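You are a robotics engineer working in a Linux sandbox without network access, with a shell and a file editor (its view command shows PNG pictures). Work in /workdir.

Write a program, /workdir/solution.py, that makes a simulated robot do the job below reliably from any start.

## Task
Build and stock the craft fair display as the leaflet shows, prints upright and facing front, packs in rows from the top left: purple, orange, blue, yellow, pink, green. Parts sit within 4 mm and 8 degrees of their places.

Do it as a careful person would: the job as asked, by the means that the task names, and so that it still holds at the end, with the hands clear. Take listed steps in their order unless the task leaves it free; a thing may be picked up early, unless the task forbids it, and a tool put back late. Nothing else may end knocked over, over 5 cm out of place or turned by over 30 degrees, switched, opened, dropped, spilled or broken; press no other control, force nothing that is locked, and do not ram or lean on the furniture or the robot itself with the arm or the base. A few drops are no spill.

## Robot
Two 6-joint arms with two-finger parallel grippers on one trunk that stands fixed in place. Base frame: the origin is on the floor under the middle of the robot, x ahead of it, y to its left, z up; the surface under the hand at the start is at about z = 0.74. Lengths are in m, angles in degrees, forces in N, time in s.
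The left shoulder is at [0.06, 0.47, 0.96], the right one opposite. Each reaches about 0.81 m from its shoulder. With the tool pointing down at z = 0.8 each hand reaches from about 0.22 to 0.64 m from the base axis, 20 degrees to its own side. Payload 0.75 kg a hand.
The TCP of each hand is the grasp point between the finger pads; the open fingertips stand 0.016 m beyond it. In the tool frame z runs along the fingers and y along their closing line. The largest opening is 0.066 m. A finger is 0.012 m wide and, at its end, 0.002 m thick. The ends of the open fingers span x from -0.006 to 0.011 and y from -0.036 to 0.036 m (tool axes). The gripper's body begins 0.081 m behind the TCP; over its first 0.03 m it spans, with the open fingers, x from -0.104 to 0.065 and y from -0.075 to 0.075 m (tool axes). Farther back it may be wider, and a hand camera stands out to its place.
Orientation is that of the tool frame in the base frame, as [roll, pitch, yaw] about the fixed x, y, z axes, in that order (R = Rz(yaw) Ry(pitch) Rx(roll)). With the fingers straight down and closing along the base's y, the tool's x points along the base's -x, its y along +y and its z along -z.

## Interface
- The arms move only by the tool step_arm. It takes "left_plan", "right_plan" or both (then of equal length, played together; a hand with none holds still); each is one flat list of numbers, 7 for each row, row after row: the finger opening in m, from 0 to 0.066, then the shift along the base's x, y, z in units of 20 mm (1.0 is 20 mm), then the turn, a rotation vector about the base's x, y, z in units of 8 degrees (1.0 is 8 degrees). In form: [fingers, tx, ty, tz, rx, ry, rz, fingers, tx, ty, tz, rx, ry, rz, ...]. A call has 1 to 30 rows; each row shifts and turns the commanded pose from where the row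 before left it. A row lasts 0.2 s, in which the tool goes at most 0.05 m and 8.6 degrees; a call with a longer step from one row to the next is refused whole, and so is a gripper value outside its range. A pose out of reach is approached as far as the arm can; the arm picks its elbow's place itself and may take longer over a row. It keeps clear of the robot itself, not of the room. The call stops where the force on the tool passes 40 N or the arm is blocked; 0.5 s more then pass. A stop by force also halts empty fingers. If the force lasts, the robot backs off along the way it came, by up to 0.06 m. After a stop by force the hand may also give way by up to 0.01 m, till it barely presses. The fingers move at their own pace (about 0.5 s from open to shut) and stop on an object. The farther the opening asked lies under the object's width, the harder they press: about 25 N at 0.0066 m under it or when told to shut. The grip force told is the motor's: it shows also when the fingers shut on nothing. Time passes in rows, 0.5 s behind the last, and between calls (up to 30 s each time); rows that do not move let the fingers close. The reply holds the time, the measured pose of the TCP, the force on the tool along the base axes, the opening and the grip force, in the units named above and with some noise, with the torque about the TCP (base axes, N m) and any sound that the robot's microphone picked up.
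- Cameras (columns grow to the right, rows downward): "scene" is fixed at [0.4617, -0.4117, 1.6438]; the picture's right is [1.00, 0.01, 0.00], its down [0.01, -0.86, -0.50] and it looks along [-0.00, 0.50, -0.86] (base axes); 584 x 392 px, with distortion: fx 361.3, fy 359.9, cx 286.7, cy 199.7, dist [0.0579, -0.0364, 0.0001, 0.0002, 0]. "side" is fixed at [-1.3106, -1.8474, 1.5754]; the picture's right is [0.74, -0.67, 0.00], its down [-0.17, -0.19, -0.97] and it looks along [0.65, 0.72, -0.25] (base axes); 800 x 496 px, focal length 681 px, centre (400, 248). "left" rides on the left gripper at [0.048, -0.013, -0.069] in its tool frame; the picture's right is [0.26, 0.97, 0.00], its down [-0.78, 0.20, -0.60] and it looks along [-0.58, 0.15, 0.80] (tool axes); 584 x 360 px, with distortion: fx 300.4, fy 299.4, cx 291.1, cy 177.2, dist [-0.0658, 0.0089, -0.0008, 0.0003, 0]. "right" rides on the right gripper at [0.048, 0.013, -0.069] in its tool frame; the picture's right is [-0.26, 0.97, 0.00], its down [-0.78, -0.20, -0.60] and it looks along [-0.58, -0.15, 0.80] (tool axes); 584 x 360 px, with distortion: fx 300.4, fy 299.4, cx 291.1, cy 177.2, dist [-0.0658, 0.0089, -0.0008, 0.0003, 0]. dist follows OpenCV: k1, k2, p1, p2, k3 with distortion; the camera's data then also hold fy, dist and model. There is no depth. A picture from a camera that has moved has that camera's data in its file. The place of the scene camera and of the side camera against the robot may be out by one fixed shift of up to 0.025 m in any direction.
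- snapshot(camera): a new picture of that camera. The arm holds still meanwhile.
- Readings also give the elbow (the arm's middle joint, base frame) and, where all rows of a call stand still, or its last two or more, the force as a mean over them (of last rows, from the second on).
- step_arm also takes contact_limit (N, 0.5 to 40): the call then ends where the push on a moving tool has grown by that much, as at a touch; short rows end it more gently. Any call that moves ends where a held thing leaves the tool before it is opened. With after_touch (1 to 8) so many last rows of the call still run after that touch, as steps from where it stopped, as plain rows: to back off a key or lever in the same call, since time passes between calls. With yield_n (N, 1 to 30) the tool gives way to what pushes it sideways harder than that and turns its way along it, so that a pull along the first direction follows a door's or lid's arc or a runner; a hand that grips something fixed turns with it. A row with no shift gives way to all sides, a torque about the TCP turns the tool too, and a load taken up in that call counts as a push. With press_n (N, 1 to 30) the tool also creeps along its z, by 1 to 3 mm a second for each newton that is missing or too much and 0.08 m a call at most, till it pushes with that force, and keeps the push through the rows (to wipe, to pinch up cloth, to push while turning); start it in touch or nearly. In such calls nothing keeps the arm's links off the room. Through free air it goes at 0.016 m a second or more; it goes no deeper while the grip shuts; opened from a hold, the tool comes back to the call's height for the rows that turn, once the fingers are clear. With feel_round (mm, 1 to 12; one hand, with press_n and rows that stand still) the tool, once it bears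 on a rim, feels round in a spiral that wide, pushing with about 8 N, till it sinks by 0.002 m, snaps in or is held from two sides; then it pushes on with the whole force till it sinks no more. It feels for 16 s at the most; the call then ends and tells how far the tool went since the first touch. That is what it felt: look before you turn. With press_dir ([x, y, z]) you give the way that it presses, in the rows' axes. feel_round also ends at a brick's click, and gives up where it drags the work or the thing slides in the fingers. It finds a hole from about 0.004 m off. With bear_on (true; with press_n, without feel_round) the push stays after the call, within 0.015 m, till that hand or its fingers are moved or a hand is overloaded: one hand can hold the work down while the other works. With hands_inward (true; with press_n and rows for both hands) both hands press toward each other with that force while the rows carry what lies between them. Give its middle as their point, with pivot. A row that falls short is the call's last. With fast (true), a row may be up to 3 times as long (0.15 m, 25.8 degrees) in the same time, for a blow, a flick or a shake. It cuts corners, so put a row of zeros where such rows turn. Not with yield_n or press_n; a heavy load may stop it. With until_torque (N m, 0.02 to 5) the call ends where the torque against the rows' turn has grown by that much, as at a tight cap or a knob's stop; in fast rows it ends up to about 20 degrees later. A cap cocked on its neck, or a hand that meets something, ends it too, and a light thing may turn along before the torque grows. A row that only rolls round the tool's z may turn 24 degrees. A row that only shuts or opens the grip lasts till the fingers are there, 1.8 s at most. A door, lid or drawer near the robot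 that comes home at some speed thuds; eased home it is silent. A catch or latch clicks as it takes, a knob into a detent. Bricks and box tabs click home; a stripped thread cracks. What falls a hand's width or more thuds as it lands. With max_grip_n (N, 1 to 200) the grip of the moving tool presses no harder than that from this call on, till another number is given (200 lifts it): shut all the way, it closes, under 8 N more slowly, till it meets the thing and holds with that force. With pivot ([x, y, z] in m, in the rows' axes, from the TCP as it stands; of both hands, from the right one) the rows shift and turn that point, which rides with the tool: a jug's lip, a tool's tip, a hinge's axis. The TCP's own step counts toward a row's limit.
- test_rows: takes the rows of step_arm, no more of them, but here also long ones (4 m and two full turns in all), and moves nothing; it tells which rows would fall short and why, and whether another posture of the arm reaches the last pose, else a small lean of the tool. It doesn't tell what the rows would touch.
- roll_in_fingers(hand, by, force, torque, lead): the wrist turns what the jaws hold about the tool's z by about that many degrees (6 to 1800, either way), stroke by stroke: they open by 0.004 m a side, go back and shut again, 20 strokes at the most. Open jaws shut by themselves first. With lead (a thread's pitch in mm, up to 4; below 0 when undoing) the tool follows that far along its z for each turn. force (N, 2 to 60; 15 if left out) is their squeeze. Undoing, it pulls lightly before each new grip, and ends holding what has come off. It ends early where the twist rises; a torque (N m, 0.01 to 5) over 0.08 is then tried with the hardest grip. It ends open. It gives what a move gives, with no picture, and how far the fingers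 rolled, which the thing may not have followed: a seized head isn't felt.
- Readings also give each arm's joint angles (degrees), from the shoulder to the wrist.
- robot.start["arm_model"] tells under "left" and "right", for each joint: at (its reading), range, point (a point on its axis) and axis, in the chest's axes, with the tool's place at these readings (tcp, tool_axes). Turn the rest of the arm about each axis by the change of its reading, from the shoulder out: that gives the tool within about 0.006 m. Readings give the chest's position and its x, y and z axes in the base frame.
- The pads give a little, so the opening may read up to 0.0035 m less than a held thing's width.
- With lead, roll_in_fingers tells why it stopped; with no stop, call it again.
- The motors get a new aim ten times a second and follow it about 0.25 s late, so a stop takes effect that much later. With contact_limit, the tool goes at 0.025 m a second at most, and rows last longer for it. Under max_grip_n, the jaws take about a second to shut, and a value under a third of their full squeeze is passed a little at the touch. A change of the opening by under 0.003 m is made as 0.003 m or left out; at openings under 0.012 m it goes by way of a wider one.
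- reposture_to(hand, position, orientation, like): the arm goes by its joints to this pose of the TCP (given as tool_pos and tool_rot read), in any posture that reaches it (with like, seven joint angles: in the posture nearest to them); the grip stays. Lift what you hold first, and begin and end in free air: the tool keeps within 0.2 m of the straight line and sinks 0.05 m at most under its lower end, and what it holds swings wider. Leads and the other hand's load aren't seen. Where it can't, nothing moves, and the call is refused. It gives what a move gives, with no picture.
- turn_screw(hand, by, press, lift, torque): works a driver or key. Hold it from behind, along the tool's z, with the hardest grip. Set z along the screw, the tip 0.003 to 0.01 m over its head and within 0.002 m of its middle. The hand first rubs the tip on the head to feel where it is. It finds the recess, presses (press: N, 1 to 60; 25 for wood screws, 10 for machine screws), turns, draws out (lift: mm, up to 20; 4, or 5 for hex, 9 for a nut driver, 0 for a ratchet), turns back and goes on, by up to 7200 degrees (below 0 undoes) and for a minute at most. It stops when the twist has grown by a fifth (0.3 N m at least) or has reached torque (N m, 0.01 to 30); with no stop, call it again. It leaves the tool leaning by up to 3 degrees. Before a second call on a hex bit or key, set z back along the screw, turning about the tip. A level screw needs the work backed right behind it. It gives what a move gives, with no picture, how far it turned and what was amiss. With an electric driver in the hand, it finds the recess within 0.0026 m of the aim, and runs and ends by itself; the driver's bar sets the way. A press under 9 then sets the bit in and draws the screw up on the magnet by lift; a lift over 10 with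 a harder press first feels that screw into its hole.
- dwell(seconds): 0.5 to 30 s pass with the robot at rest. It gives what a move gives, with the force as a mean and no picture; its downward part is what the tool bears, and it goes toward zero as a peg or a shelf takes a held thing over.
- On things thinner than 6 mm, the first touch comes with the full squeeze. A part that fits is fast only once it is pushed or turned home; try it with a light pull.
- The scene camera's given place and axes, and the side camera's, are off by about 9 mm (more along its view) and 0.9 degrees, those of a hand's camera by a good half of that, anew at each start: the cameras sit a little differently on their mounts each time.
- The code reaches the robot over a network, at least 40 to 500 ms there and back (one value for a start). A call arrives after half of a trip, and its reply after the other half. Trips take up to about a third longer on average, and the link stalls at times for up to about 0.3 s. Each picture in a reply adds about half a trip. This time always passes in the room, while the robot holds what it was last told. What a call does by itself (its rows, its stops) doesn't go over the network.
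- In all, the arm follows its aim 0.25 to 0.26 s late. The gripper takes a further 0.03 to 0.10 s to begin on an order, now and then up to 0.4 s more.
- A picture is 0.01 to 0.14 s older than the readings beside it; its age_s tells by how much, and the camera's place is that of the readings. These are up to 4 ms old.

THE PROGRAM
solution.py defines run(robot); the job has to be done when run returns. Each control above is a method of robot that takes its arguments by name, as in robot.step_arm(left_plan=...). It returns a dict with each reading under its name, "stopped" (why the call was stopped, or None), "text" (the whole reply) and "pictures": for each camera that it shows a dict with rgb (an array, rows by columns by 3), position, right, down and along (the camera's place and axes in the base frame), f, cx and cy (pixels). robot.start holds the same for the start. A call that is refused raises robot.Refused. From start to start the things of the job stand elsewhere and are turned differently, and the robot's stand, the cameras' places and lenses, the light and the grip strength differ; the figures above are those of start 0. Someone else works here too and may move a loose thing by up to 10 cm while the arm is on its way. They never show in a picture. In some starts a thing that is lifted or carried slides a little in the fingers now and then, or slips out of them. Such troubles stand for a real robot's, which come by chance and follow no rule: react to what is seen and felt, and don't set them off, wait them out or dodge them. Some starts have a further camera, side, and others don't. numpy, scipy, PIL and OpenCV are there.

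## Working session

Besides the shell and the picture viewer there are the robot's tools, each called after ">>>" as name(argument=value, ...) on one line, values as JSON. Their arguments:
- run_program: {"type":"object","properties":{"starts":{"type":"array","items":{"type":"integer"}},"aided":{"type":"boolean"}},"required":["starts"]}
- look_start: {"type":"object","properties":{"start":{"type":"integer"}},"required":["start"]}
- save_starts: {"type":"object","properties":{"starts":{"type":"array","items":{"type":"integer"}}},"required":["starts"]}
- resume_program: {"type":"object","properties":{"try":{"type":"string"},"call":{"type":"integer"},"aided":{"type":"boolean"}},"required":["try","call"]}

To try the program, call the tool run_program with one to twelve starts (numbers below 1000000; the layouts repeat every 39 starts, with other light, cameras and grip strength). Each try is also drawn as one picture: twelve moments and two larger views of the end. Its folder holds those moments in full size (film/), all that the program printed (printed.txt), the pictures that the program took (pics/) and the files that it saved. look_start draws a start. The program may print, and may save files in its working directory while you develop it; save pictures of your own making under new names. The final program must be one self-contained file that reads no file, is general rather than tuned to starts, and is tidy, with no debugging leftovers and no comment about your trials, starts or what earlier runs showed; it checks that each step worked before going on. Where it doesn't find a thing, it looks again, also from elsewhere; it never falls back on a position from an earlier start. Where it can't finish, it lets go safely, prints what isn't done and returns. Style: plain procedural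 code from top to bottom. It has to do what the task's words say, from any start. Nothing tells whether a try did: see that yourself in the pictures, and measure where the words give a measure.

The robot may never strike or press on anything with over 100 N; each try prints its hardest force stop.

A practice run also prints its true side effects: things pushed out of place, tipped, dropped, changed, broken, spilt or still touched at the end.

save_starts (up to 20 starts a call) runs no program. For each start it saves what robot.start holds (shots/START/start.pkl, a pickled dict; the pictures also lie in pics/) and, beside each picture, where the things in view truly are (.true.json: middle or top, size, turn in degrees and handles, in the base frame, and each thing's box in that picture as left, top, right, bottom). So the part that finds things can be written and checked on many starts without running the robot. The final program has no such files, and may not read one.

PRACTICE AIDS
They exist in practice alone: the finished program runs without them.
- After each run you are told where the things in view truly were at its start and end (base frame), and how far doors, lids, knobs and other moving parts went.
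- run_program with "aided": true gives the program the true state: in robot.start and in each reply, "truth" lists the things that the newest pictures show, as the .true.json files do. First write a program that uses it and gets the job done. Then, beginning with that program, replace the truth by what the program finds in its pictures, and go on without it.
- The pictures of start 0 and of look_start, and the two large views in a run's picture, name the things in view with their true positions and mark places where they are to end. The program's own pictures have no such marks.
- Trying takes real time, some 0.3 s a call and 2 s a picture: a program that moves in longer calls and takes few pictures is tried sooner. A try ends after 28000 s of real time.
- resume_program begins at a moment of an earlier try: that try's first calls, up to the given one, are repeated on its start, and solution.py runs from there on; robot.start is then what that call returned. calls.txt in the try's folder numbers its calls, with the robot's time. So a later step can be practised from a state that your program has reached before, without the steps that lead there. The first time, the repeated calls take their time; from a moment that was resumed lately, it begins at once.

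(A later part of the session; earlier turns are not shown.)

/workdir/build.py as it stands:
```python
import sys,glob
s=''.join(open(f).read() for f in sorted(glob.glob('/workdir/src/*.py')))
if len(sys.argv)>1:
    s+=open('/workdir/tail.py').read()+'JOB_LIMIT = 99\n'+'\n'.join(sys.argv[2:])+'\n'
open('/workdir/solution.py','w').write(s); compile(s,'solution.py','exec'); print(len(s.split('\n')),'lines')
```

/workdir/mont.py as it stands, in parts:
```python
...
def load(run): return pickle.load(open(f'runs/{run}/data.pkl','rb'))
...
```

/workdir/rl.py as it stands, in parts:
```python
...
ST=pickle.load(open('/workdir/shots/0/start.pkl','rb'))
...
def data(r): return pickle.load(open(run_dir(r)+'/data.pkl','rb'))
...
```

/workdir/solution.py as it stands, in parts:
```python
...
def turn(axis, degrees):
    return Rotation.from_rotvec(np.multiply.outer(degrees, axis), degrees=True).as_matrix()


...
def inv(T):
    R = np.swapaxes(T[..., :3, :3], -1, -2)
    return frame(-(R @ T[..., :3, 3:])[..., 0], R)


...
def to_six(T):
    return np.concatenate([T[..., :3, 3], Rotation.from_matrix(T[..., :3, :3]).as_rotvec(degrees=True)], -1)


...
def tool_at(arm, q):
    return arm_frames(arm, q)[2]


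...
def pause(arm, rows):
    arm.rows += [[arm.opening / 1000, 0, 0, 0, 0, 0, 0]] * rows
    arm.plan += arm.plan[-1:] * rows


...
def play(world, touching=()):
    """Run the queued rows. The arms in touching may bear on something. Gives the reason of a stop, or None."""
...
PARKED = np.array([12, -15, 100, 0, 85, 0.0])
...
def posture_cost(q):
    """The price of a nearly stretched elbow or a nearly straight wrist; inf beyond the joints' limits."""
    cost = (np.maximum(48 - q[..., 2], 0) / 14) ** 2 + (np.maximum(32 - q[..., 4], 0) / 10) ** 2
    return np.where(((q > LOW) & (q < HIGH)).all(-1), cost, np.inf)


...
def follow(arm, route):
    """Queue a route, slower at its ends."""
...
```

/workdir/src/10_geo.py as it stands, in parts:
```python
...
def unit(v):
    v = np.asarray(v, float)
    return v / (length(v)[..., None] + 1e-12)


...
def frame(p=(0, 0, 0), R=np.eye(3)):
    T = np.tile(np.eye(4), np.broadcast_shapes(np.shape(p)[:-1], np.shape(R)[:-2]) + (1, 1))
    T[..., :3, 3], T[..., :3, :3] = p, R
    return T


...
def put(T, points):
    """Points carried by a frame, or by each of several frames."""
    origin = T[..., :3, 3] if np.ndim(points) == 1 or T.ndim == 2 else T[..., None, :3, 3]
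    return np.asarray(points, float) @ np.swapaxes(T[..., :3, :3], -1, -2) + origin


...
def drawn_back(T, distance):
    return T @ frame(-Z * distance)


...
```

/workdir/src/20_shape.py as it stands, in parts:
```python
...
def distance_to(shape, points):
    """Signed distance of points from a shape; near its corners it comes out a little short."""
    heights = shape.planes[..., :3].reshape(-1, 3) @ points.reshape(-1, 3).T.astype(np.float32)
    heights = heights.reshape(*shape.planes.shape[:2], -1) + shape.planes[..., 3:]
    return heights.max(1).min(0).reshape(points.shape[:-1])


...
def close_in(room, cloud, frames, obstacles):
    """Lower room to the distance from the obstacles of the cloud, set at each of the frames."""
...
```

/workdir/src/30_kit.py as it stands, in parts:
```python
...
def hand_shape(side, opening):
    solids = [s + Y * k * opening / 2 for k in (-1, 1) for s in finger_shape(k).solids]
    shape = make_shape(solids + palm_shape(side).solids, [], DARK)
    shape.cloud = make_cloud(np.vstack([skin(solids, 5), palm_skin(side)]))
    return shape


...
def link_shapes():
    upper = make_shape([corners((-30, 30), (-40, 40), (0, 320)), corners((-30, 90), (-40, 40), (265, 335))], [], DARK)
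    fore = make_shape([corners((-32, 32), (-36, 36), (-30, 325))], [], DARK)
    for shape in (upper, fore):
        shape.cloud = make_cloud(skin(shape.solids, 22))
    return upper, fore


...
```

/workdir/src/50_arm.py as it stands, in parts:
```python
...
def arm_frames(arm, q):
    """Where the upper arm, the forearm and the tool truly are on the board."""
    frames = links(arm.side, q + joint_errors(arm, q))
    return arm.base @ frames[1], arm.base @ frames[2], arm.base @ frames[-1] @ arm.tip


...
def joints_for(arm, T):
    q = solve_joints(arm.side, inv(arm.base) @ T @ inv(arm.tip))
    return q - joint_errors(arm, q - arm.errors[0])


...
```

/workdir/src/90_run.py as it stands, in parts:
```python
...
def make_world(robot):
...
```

```bash
cd /workdir && cat > b1.py <<'EOF'
exec(open('rl.py').read()); import re
out=pickle.load(open('runs/011_start0/data.pkl','rb')); w=make_world(Bag(start=ST)); rows=[]
for name,Ts,text in out:
    a=w.arms[name=='right']; m=re.search(r'\(row (\d+): ([^;]*);',text)
    if not m: continue
    k=int(m[1])-1
    if k<4: print('early',name,m[2],Ts[k][:3,3]); continue
    T=Ts[k]; d=unit(Ts[k][:3,3]-Ts[k-1][:3,3]); sh=float(re.search(r'short by ([\d.]+)',text)[1])*1000
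    T=frame(-d*sh)@T; P=put(T,hand_shape(a.side,66).cloud.bundles.reshape(-1,3))
    up,fo,_=arm_frames(a,joints_for(a,T)); Pf=put(fo,link_shapes()[1].cloud.bundles.reshape(-1,3))
    rows.append((name,d,T,P,Pf,m[2],sh))
print(len(rows))
for name,d,T,P,Pf,why,sh in rows:
    if d[2]<-.5: Q=P[P[:,0]<200]; print(name[0],'down',T[:3,3].round(),sh,why[-12:],P[P[:,2].argmin()].round(), Q[Q[:,2].argmin()].round() if len(Q) else '')
for name,d,T,P,Pf,why,sh in rows:
    if d[0]<-.5: print(name[0],'back',T[:3,3].round(),sh,why[-12:],[round(P[P[:,2]<z][:,0].min()) if (P[:,2]<z).any() else None for z in (820,850,880,900,920,950)])
EOF
OMP_NUM_THREADS=1 python b1.py; python - <<'EOF'
import pickle,numpy as np
for s in range(0,39,3):
    st=pickle.load(open(f'/workdir/shots/{s}/start.pkl','rb')); print(st['left_tool_pos'],st['left_tool_rot'],st['right_tool_pos'],st['right_tool_rot'],st['chest position'])
EOF
```

```text
116
l down [120. -11. 854.] 4.0 robot's body [ 98.  11. 831.] [ 98.  11. 831.]
l down [185. -41. 891.] 11.0 robot's body [162.  43. 832.] [162.  43. 832.]
l down [178. 251. 844.] 4.0 robot's body [182. 222. 817.] [182. 222. 817.]
l down [116. 140. 867.] 7.0 robot's body [117. 154. 831.] [117. 154. 831.]
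l down [179. 217. 866.] 6.0 robot's body [293. 292. 826.] [194. 285. 827.]
r down [ 103. -229.  856.] 6.0 robot's body [  75. -224.  830.] [  75. -224.  830.]
r down [ 184. -133.  845.] 5.0 robot's body [184. -98. 826.] [184. -98. 826.]
r down [ 103. -201.  851.] 11.0 robot's body [ 117. -230.  830.] [ 117. -230.  830.]
r down [118. -45. 864.] 4.0 robot's body [124. -28. 830.] [124. -28. 830.]
l down [ 132. -123.  864.] 4.0 robot's body [ 141. -106.  830.] [ 141. -106.  830.]
l down [ 156. -133.  882.] 12.0 robot's body [209. -61. 826.] [196. -54. 826.]
l down [ 156. -136.  856.] 6.0 robot's body [292. -53. 808.] [175. -62. 832.]
l down [160. 113. 855.] 5.0 robot's body [133. 126. 829.] [133. 126. 829.]
r down [ 204. -100.  841.] 11.0 robot's body [ 226. -125.  821.] [176. -79. 829.]
l down [118.  57. 864.] 4.0 robot's body [132.  47. 829.] [132.  47. 829.]
r down [ 165. -254.  848.] 8.0 robot's body [ 179. -230.  821.] [ 179. -230.  821.]
r down [ 154. -280.  859.] 9.0 robot's body [ 151. -254.  829.] [ 151. -254.  829.]
l down [148. 126. 849.] 9.0 robot's body [141. 160. 830.] [141. 160. 830.]
r down [ 153. -211.  852.] 12.0 robot's body [ 122. -209.  829.] [ 122. -209.  829.]
r down [181. -34. 836.] 6.0 robot's body [209. -33. 809.] [144. -42. 828.]
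r down [164. 105. 863.] 13.0 robot's body [150.  91. 830.] [150.  91. 830.]
l down [159. 197. 866.] 6.0 robot's body [230. 313. 823.] [142. 268. 831.]
r down [117. -77. 860.] 10.0 robot's body [ 93. -71. 830.] [ 93. -71. 830.]
l down [183.  48. 852.] 12.0 robot's body [153.  37. 829.] [153.  37. 829.]
r down [ 139. -142.  860.] 10.0 robot's body [ 131. -121.  829.] [ 131. -121.  829.]
l down [161. 232. 857.] 7.0 robot's body [290. 317. 797.] [199. 208. 827.]
r down [ 127. -218.  858.] 8.0 robot's body [ 123. -244.  830.] [ 123. -244.  830.]
l down [169. 285. 870.] 10.0 robot's body [154. 295. 836.] [154. 295. 836.]
r down [111.  86. 850.] 10.0 robot's body [ 79.  75. 831.] [ 79.  75. 831.]
l down [183. -66. 854.] 4.0 robot's body [158. -84. 830.] [158. -84. 830.]
r down [158. -44. 875.] 5.0 robot's body [ 199. -192.  812.] [ 199. -192.  812.]
l down [184.  14. 893.] 13.0 robot's body [240. 143. 805.] [141.  88. 832.]
l down [147. -84. 848.] 8.0 robot's body [ 165. -113.  831.] [ 165. -113.  831.]
l down [115.  37. 862.] 12.0 robot's body [127.  55. 830.] [127.  55. 830.]
l down [111. -79. 860.] 10.0 robot's body [ 95. -60. 831.] [ 95. -60. 831.]
l down [179. 132. 856.] 6.0 robot's body [153. 118. 829.] [153. 118. 829.]
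l down [191.  24. 852.] 12.0 robot's body [168.  46. 829.] [168.  46. 829.]
r down [157. 127. 848.] 8.0 robot's body [128. 146. 829.] [128. 146. 829.]
r down [207. -69. 841.] 11.0 robot's body [ 263. -132.  777.] [ 181. -152.  805.]
l down [123.  -7. 856.] 6.0 robot's body [151. -17. 830.] [151. -17. 830.]
r down [187. -21. 843.] 13.0 robot's body [216. -38. 825.] [156.  -6. 829.]
l down [105.  82. 860.] 10.0 robot's body [107. 108. 830.] [107. 108. 830.]
l down [187. -69. 860.] 10.0 robot's body [168. -54. 830.] [168. -54. 830.]
r down [ 160. -226.  862.] 12.0 robot's body [ 138. -218.  830.] [ 138. -218.  830.]
l down [182. -18. 852.] 12.0 robot's body [168. -47. 829.] [168. -47. 829.]
r down [ 117. -117.  859.] 9.0 robot's body [ 112. -143.  830.] [ 112. -143.  830.]
r down [ 104. -269.  857.] 7.0 robot's body [  99. -243.  829.] [  99. -243.  829.]
r down [145.  34. 850.] 10.0 robot's body [154.   3. 829.] [154.   3. 829.]
l down [118.   3. 864.] 4.0 robot's body [ 99.  -6. 830.] [ 99.  -6. 830.]
r down [ 117. -255.  854.] 4.0 robot's body [  92. -273.  830.] [  92. -273.  830.]
l down [202. 166. 840.] 10.0 robot's body [348. 230. 793.] [179. 192. 823.]
l down [196. 290. 846.] 6.0 robot's body [191. 267. 814.] [191. 267. 814.]
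l down [125. 218. 855.] 5.0 robot's body [130. 190. 830.] [130. 190. 830.]
r down [ 137. -244.  869.] 9.0 robot's body [ 135. -244.  830.] [ 135. -244.  830.]
r down [163. 122. 870.] 10.0 robot's body [115.  88. 833.] [115.  88. 833.]
l down [200. 137. 880.] 10.0 robot's body [118. 143. 825.] [118. 143. 825.]
l down [228. -71. 842.] 12.0 robot's body [229. -49. 809.] [198. -25. 823.]
r down [189. -75. 849.] 9.0 robot's body [160. -91. 830.] [160. -91. 830.]
l back [204. 228. 835.] 4.0 robot's body [179, 178, 172, 172, 172, 165]
r back [ 205. -329.  816.] 5.0 robot's body [183, 171, 146, 146, 146, 146]
r back [ 199. -214.  819.] 9.0 robot's body [184, 178, 178, 178, 176, 176]
r back [218.  39. 787.] 8.0 robot's body [180, 154, 154, 154, 154, 154]
l back [196. 148. 824.] 6.0 robot's body [180, 170, 132, 132, 132, 132]
r back [220. -46. 811.] 10.0 robot's body [180, 178, 175, 175, 175, 175]
r back [ 225. -258.  779.] 5.0 robot's body [181, 175, 175, 175, 175, 175]
l back [229. 108. 795.] 9.0 robot's body [176, 132, 130, 130, 125, 111]
r back [ 202. -391.  767.] 12.0 robot's body [176, 176, 176, 176, 176, 176]
l back [208. 194. 838.] 8.0 robot's body [185, 157, 129, 118, 117, 116]
l back [197. 203. 828.] 7.0 robot's body [180, 173, 163, 131, 131, 131]
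r back [ 387. -166.  861.] 7.0 robot's body [167, 163, 162, 162, 162, 162]
l back [268. 176. 778.] 8.0 robot's body [170, 164, 153, 140, 124, 109]
r back [ 214. -230.  790.] 4.0 robot's body [179, 159, 159, 159, 159, 159]
l back [210. 428. 875.] 10.0 robot's body [None, None, 160, 145, 138, 122]
l back [225. 227. 810.] 5.0 robot's body [181, 170, 159, 159, 159, 159]
l back [208.  96. 795.] 8.0 robot's body [179, 179, 175, 175, 175, 175]
r back [ 249. -218.  777.] 9.0 robot's body [173, 168, 168, 168, 168, 168]
r back [180.  66. 845.] 10.0 robot's body [181, 162, 148, 104, 97, 95]
r back [ 202. -259.  801.] 12.0 robot's body [191, 177, 177, 177, 177, 177]
l back [211. 211. 761.] 11.0 robot's body [179, 165, 165, 165, 165, 165]
r back [ 396. -237.  768.] 6.0 robot's body [168, 168, 168, 168, 168, 168]
r back [227. -97. 841.] 7.0 robot's body [190, 175, 175, 175, 172, 172]
r back [ 209. -318.  792.] 9.0 robot's body [180, 180, 180, 180, 180, 180]
r back [ 205. -406.  844.] 5.0 robot's body [225, 168, 154, 144, 144, 139]
l back [214. 428. 841.] 4.0 robot's body [185, 179, 179, 179, 179, 179]
r back [ 204. -188.  782.] 4.0 robot's body [180, 180, 174, 174, 174, 174]
r back [ 264. -264.  807.] 4.0 robot's body [177, 172, 172, 165, 151, 148]
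l back [218. -62. 822.] 8.0 robot's body [182, 165, 151, 144, 143, 142]
r back [209. -91. 823.] 9.0 robot's body [229, 139, 118, 118, 118, 118]
l back [203. 407. 843.] 13.0 robot's body [182, 168, 158, 155, 135, 135]
r back [ 199. -414.  874.] 9.0 robot's body [None, 217, 163, 154, 143, 137]
l back [197. 410. 849.] 7.0 robot's body [None, 171, 171, 171, 171, 171]
r back [ 185. -171.  837.] 5.0 robot's body [184, 165, 121, 121, 121, 121]
r back [ 283. -125.  768.] 13.0 robot's body [168, 148, 122, 104, 104, 104]
l back [214. 127. 806.] 4.0 robot's body [178, 176, 172, 172, 172, 172]
r back [ 224. -329.  807.] 4.0 robot's body [181, 176, 176, 172, 172, 172]
l back [256. 424. 873.] 6.0 robot's body [None, 191, 133, 133, 133, 105]
l back [208. 216. 842.] 8.0 robot's body [198, 119, 96, 91, 77, 43]
l back [215. 347. 784.] 5.0 robot's body [180, 174, 174, 174, 174, 174]
l back [211. 168. 829.] 11.0 robot's body [181, 171, 162, 147, 147, 147]
l back [229. 227. 782.] 9.0 robot's body [178, 150, 147, 147, 147, 147]
r back [ 201. -272.  829.] 11.0 robot's body [185, 158, 112, 107, 107, 107]
l back [218. 188. 831.] 8.0 robot's body [182, 174, 167, 162, 162, 162]
l back [200. 384. 868.] 10.0 robot's body [None, 228, 155, 145, 143, 134]
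r back [ 210. -312.  840.] 10.0 robot's body [None, 177, 177, 177, 177, 177]
r back [ 201. -133.  793.] 11.0 robot's body [178, 178, 178, 178, 178, 178]
r back [ 271. -190.  761.] 11.0 robot's body [175, 172, 172, 171, 161, 149]
l back [217. 251. 814.] 7.0 robot's body [178, 178, 178, 178, 178, 178]
r back [ 246. -441.  838.] 6.0 robot's body [237, 187, 169, 167, 166, 166]
l back [246. -53. 805.] 6.0 robot's body [185, 168, 150, 146, 146, 146]
r back [ 202. -409.  805.] 12.0 robot's body [196, 177, 177, 177, 177, 177]
l back [200. 155. 815.] 10.0 robot's body [180, 174, 149, 143, 143, 143]
r back [ 231. -230.  767.] 11.0 robot's body [180, 172, 172, 172, 172, 172]
l back [220. 317. 816.] 10.0 robot's body [180, 175, 172, 169, 169, 169]
l back [231. 347. 768.] 11.0 robot's body [186, 178, 177, 177, 177, 177]
r back [247.  86. 807.] 7.0 robot's body [177, 156, 148, 148, 132, 118]
r back [213. -63. 797.] 13.0 robot's body [181, 138, 134, 134, 134, 134]
[0.3762, 0.1807, 0.996] [179.4, -0.6, 179.8] [0.3328, -0.1159, 1.0177] [-179.3, -0.5, -179.8] [-0.0001, -0.0002, 0.9599]
[0.2762, 0.0848, 1.0707] [179.2, -0.4, 179.7] [0.321, -0.7223, 1.0578] [178.9, -1.2, 179.9] [-0.0001, -0.0001, 0.96]
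[0.3687, 0.3092, 1.0555] [179.6, -0.7, 179.9] [0.371, -0.6571, 1.0534] [179.2, -1.4, 179.8] [-0.0002, -0.0, 0.96]
[0.3313, 0.1213, 1.0105] [179.2, -0.6, 179.9] [0.3331, -0.1131, 0.9825] [-179.4, -0.6, -179.8] [-0.0001, 0.0001, 0.9601]
[0.3316, 0.119, 1.0022] [179.3, -0.6, 179.8] [0.364, -0.2037, 0.9904] [-179.4, -0.6, -179.8] [-0.0001, 0.0001, 0.9601]
[0.2752, 0.0862, 1.0636] [179.3, -0.5, 179.8] [0.3206, -0.7218, 1.0249] [179.0, -1.3, 179.8] [0.0001, -0.0001, 0.96]
[0.2632, 0.1181, 1.0705] [179.3, -0.5, 179.8] [0.3331, -0.1153, 1.0475] [-179.3, -0.6, -179.7] [0.0001, -0.0002, 0.9601]
[0.3884, 0.1504, 0.9802] [179.4, -0.7, 179.8] [0.3204, -0.721, 0.9951] [178.9, -1.2, 179.9] [-0.0, -0.0002, 0.96]
[0.3331, 0.1168, 1.0415] [179.2, -0.6, 179.7] [0.3354, -0.1085, 0.9826] [-179.3, -0.5, -179.8] [-0.0002, -0.0001, 0.96]
[0.2719, 0.0976, 1.0816] [179.3, -0.5, 179.8] [0.3694, -0.194, 1.0126] [-179.4, -0.6, -179.8] [0.0001, -0.0001, 0.9599]
[0.3748, 0.1829, 1.012] [179.5, -0.8, 179.8] [0.3208, -0.7234, 1.0658] [179.0, -1.3, 179.8] [-0.0001, -0.0, 0.9598]
[0.3154, 0.1604, 1.0886] [179.4, -0.5, 179.8] [0.3197, -0.149, 1.0165] [-179.3, -0.4, -179.7] [0.0, 0.0001, 0.9602]
[0.3719, 0.1895, 1.0014] [179.4, -0.6, 179.8] [0.3115, -0.1664, 1.0868] [-179.4, -0.6, -179.7] [-0.0001, -0.0001, 0.9599]
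```

```bash
cd /workdir && cat > x_body.py <<'EOF'

import pickle,time
def run(robot):
    world=make_world(robot); rng=np.random.default_rng(1); out=[]
    for arm in world.arms: follow(arm,[arm.q,PARKED])
    play(world); L,arm=world.arms
    TL=frame((420,40,960),turn(X,-35)@np.diag([-1,1,-1.])); L.opening=5; arm.opening=18; pause(arm,3)
    follow(L,[L.q,joints_for(L,TL)]); play(world)
    t0=time.time()
    def rows_for(arm,Ts):
        rows=[];A=arm.aim
        for T in Ts:
            rows+=[0.018,*((T[:3,3]-A[:3,3])/20),*(to_six(T@inv(A))[3:]/8)]; A=T
        return [float(v) for v in rows]
    while len(out)<100 and time.time()-t0<100:
        R=Rotation.from_rotvec(rng.normal(size=3)*[25,25,50],degrees=True).as_matrix()@turn(X,55)@np.diag([-1,1,-1.])
        p=put(TL,[rng.normal()*15,rng.normal()*15,rng.uniform(-70,10)])
        Ts=frame(p+np.outer(np.arange(26)-24,R[:,2]*5),R); q=joints_for(arm,Ts)
        if not np.isfinite(posture_cost(q)).all() or np.abs(np.diff(q,axis=0)).max()>8: continue
        Ts=np.concatenate([tool_at(arm,np.linspace(PARKED,q[0],5)[1:-1]),Ts])
        r=robot.test_rows(**{arm.name+'_plan':rows_for(arm,Ts)})
        out.append((arm.name,Ts,r['text']))
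    pickle.dump((out,L.q,L.aim),open('data.pkl','wb')); print(len(out),time.time()-t0,list(r)); print(out[0][2][-700:])
EOF
python build.py; cat x_body.py >> solution.py
```

```text
1627 lines
```

>>> run_program(starts=[0])

```text
start 0: the program ran to its end; ended at 14 s after 102 calls; force stops 0; side effects: none; picture: runs/012_start0/film.png
truly, at the start (base frame, m): stepped side middle [0.511, -0.099, 0.831], turned -90.0 degrees; stepped side middle [0.511, -0.147, 0.831], turned -90.0 degrees; slotted shelf middle [0.332, 0.396, 0.759], turned -97.0 degrees; slotted shelf middle [0.435, 0.418, 0.759], turned -90.0 degrees; slotted shelf middle [0.607, 0.356, 0.759], turned 90.0 degrees; navy sign middle [0.58, 0.416, 0.782], turned -90.0 degrees; pink sticker pack middle [0.57, -0.209, 0.781], turned -90.0 degrees; green sticker pack middle [0.38, -0.287, 0.781], turned -90.0 degrees; blue sticker pack middle [0.57, -0.287, 0.781], turned -90.0 degrees; yellow sticker pack middle [0.475, -0.209, 0.781], turned -90.0 degrees; purple sticker pack middle [0.38, -0.209, 0.781], turned -90.0 degrees; orange sticker pack middle [0.475, -0.287, 0.781], turned -90.0 degrees; price tag middle [0.365, 0.236, 0.78], turned -90.0 degrees; purple tester spray middle [0.307, 0.189, 0.799], turned -157.0 degrees; display base middle [0.495, 0.106, 0.755], turned -90.0 degrees; display board middle [0.465, 0.106, 0.752], turned -90.0 degrees
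truly, at the end (base frame, m): stepped side middle [0.511, -0.099, 0.831], turned -90.0 degrees; stepped side middle [0.511, -0.147, 0.831], turned -90.0 degrees; slotted shelf middle [0.332, 0.396, 0.759], turned -97.0 degrees; slotted shelf middle [0.435, 0.418, 0.759], turned -90.0 degrees; slotted shelf middle [0.607, 0.356, 0.759], turned 90.0 degrees; navy sign middle [0.58, 0.416, 0.782], turned -90.0 degrees; pink sticker pack middle [0.57, -0.209, 0.781], turned -90.0 degrees; green sticker pack middle [0.38, -0.287, 0.781], turned -90.0 degrees; blue sticker pack middle [0.57, -0.287, 0.781], turned -90.0 degrees; yellow sticker pack middle [0.475, -0.209, 0.781], turned -90.0 degrees; purple sticker pack middle [0.38, -0.209, 0.781], turned -90.0 degrees; orange sticker pack middle [0.475, -0.287, 0.781], turned -90.0 degrees; price tag middle [0.365, 0.236, 0.78], turned -90.0 degrees; purple tester spray middle [0.307, 0.189, 0.799], turned -157.0 degrees; display board middle [0.465, 0.106, 0.752], turned -90.0 degrees; display base middle [0.495, 0.106, 0.755], turned -90.0 degrees
100 30.16827130317688 ['stopped', 'text', 'every row is in reach', 'pictures']
every row is in reach
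```

```bash
cd /workdir && cat > b2.py <<'EOF'
exec(open('rl.py').read()); import re
out,qL,aimL=pickle.load(open('runs/012_start0/data.pkl','rb')); w=make_world(Bag(start=ST)); L,a=w.arms; res=[]
for name,Ts,text in out:
    m=re.search(r'\(row (\d+): ([^;]*);',text)
    k=int(m[1])-1 if m else 28
    if k<4: print('early',m[2]); continue
    T=Ts[k]; sh=float(re.search(r'short by ([\d.]+)',text)[1])*1000 if m else 0; T=frame(Z*7.8)@drawn_back(T,sh)
    o=[]
    for TL in (tool_at(L,qL),frame(Z*7.8)@aimL):
        room=np.full(1,50.); close_in(room,hand_shape(1,18).cloud,T[None],[(hand_shape(-1,5),TL)]); o.append(round(room[0]))
    P=put(inv(TL)@T,hand_shape(1,18).cloud.bundles.reshape(-1,3)); near=P[distance_to(hand_shape(-1,5),P).argmin()]
    res.append((m[2][-12:] if m else 'ok',*o,round(sh),round(near[2]),round(put(inv(T)@TL,near)[2])))
for r in sorted(res): print(*r,end=' | ')
EOF
OMP_NUM_THREADS=1 python b2.py
```

```text
he other arm -5 0 5 -112 -25 | he other arm -3 -4 7 -88 0 | he other arm -3 -2 5 -88 -25 | he other arm -1 -1 6 -88 -75 | ok -14 -14 0 -87 -77 | ok -14 -13 0 -86 -102 | ok -14 -13 0 -86 -73 | ok -14 -10 0 -92 -73 | ok -14 -10 0 -83 -86 | ok -14 -8 0 -81 -85 | ok -14 0 0 -88 -24 | ok -13 -14 0 -87 -73 | ok -13 -13 0 -89 -73 | ok -13 -10 0 -49 -11 | ok -12 -13 0 -86 -81 | ok -12 -12 0 -85 -73 | ok -12 -11 0 -88 -73 | ok -12 -10 0 -92 -73 | ok -12 -10 0 -49 -43 | ok -12 -10 0 -49 -15 | ok -11 -12 0 -86 -73 | ok -11 -12 0 -85 -73 | ok -11 -10 0 -78 -59 | ok -11 -10 0 -48 -36 | ok -11 -10 0 -48 10 | ok -11 -10 0 -47 -39 | ok -10 -14 0 -87 -94 | ok -10 -10 0 -83 -48 | ok -10 -10 0 -79 -73 | ok -10 -10 0 -78 -59 | ok -10 -10 0 -48 -36 | ok -10 -10 0 -47 -39 | ok -10 -10 0 -47 -27 | ok -10 -10 0 -46 -36 | ok -10 -10 0 -46 -25 | ok -10 -9 0 -79 -73 |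 ok -10 -9 0 -48 -27 | ok -10 -9 0 -45 -36 | ok -10 -7 0 -43 -25 | ok -10 -7 0 -24 -16 | ok -10 -6 0 -25 11 | ok -9 -11 0 -91 -73 | ok -9 -10 0 -49 -11 | ok -9 -10 0 -48 -7 | ok -9 -10 0 -47 -22 | ok -9 -10 0 -46 -36 | ok -9 -10 0 -46 -36 | ok -9 -10 0 -46 -10 | ok -9 -8 0 -51 -24 | ok -9 -8 0 -26 -9 | ok -8 -10 0 -49 8 | ok -8 -10 0 -47 -27 | ok -8 -9 0 -45 -10 | ok -8 -8 0 -67 -11 | ok -8 -7 0 -26 -15 | ok -8 -7 0 -25 -30 | ok -8 -7 0 -23 0 | ok -7 -10 0 -48 -27 | ok -7 -7 0 -29 10 | ok -7 -7 0 -26 -11 | ok -7 -7 0 -25 -27 | ok -7 -6 0 -22 2 | ok -7 -6 0 -21 10 | ok -7 -6 0 -19 7 | ok -6 -7 0 -22 -15 | ok -6 -6 0 -30 2 | ok -6 -5 0 -19 -22 | ok -5 -7 0 -28 5 | ok -5 -5 0 -20 -43 | ok -5 -3 0 -88 -24 | ok -5 -1 0 -86 -1 | ok -4 -13 0 -86 -16 | ok -4 -12 0 -85 -36 | ok -4 -3 0 -87 -54 | ok -4 -2 0 -87 -6 | ok -4 -1 0 9 -27 | ok -4 0 0 -87 -36 | ok -3 -14 0 -88 -47 | ok -3 -7 0 -28 -6 | ok -3 -3 0 -87 -36 | ok -3 -3 0 -87 -25 | ok -2 -14 0 -88 -22 | ok -2 -5 0 -87 -30 | ok -2 -4 0 -88 1 | ok -2 -3 0 -88 -41 | ok -2 -3 0 -28 -11 | ok -1 -14 0 -87 -39 | ok -1 -13 0 -86 -54 | ok -1 -5 0 -88 -4 | ok -1 -2 0 -88 -36 | ok -1 -2 0 -87 -36 | ok -1 -1 0 -87 -25 | ok -1 0 0 -87 -63 | ok 0 -11 0 -84 -45 | ok 0 -5 0 -88 -22 | ok 0 -1 0 -88 -59 | ok 1 0 0 -26 -4 | ok 3 -1 0 -26 16 | ok 5 8 0 -22 -27 | ok 11 11 0 -5 10 | 
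```

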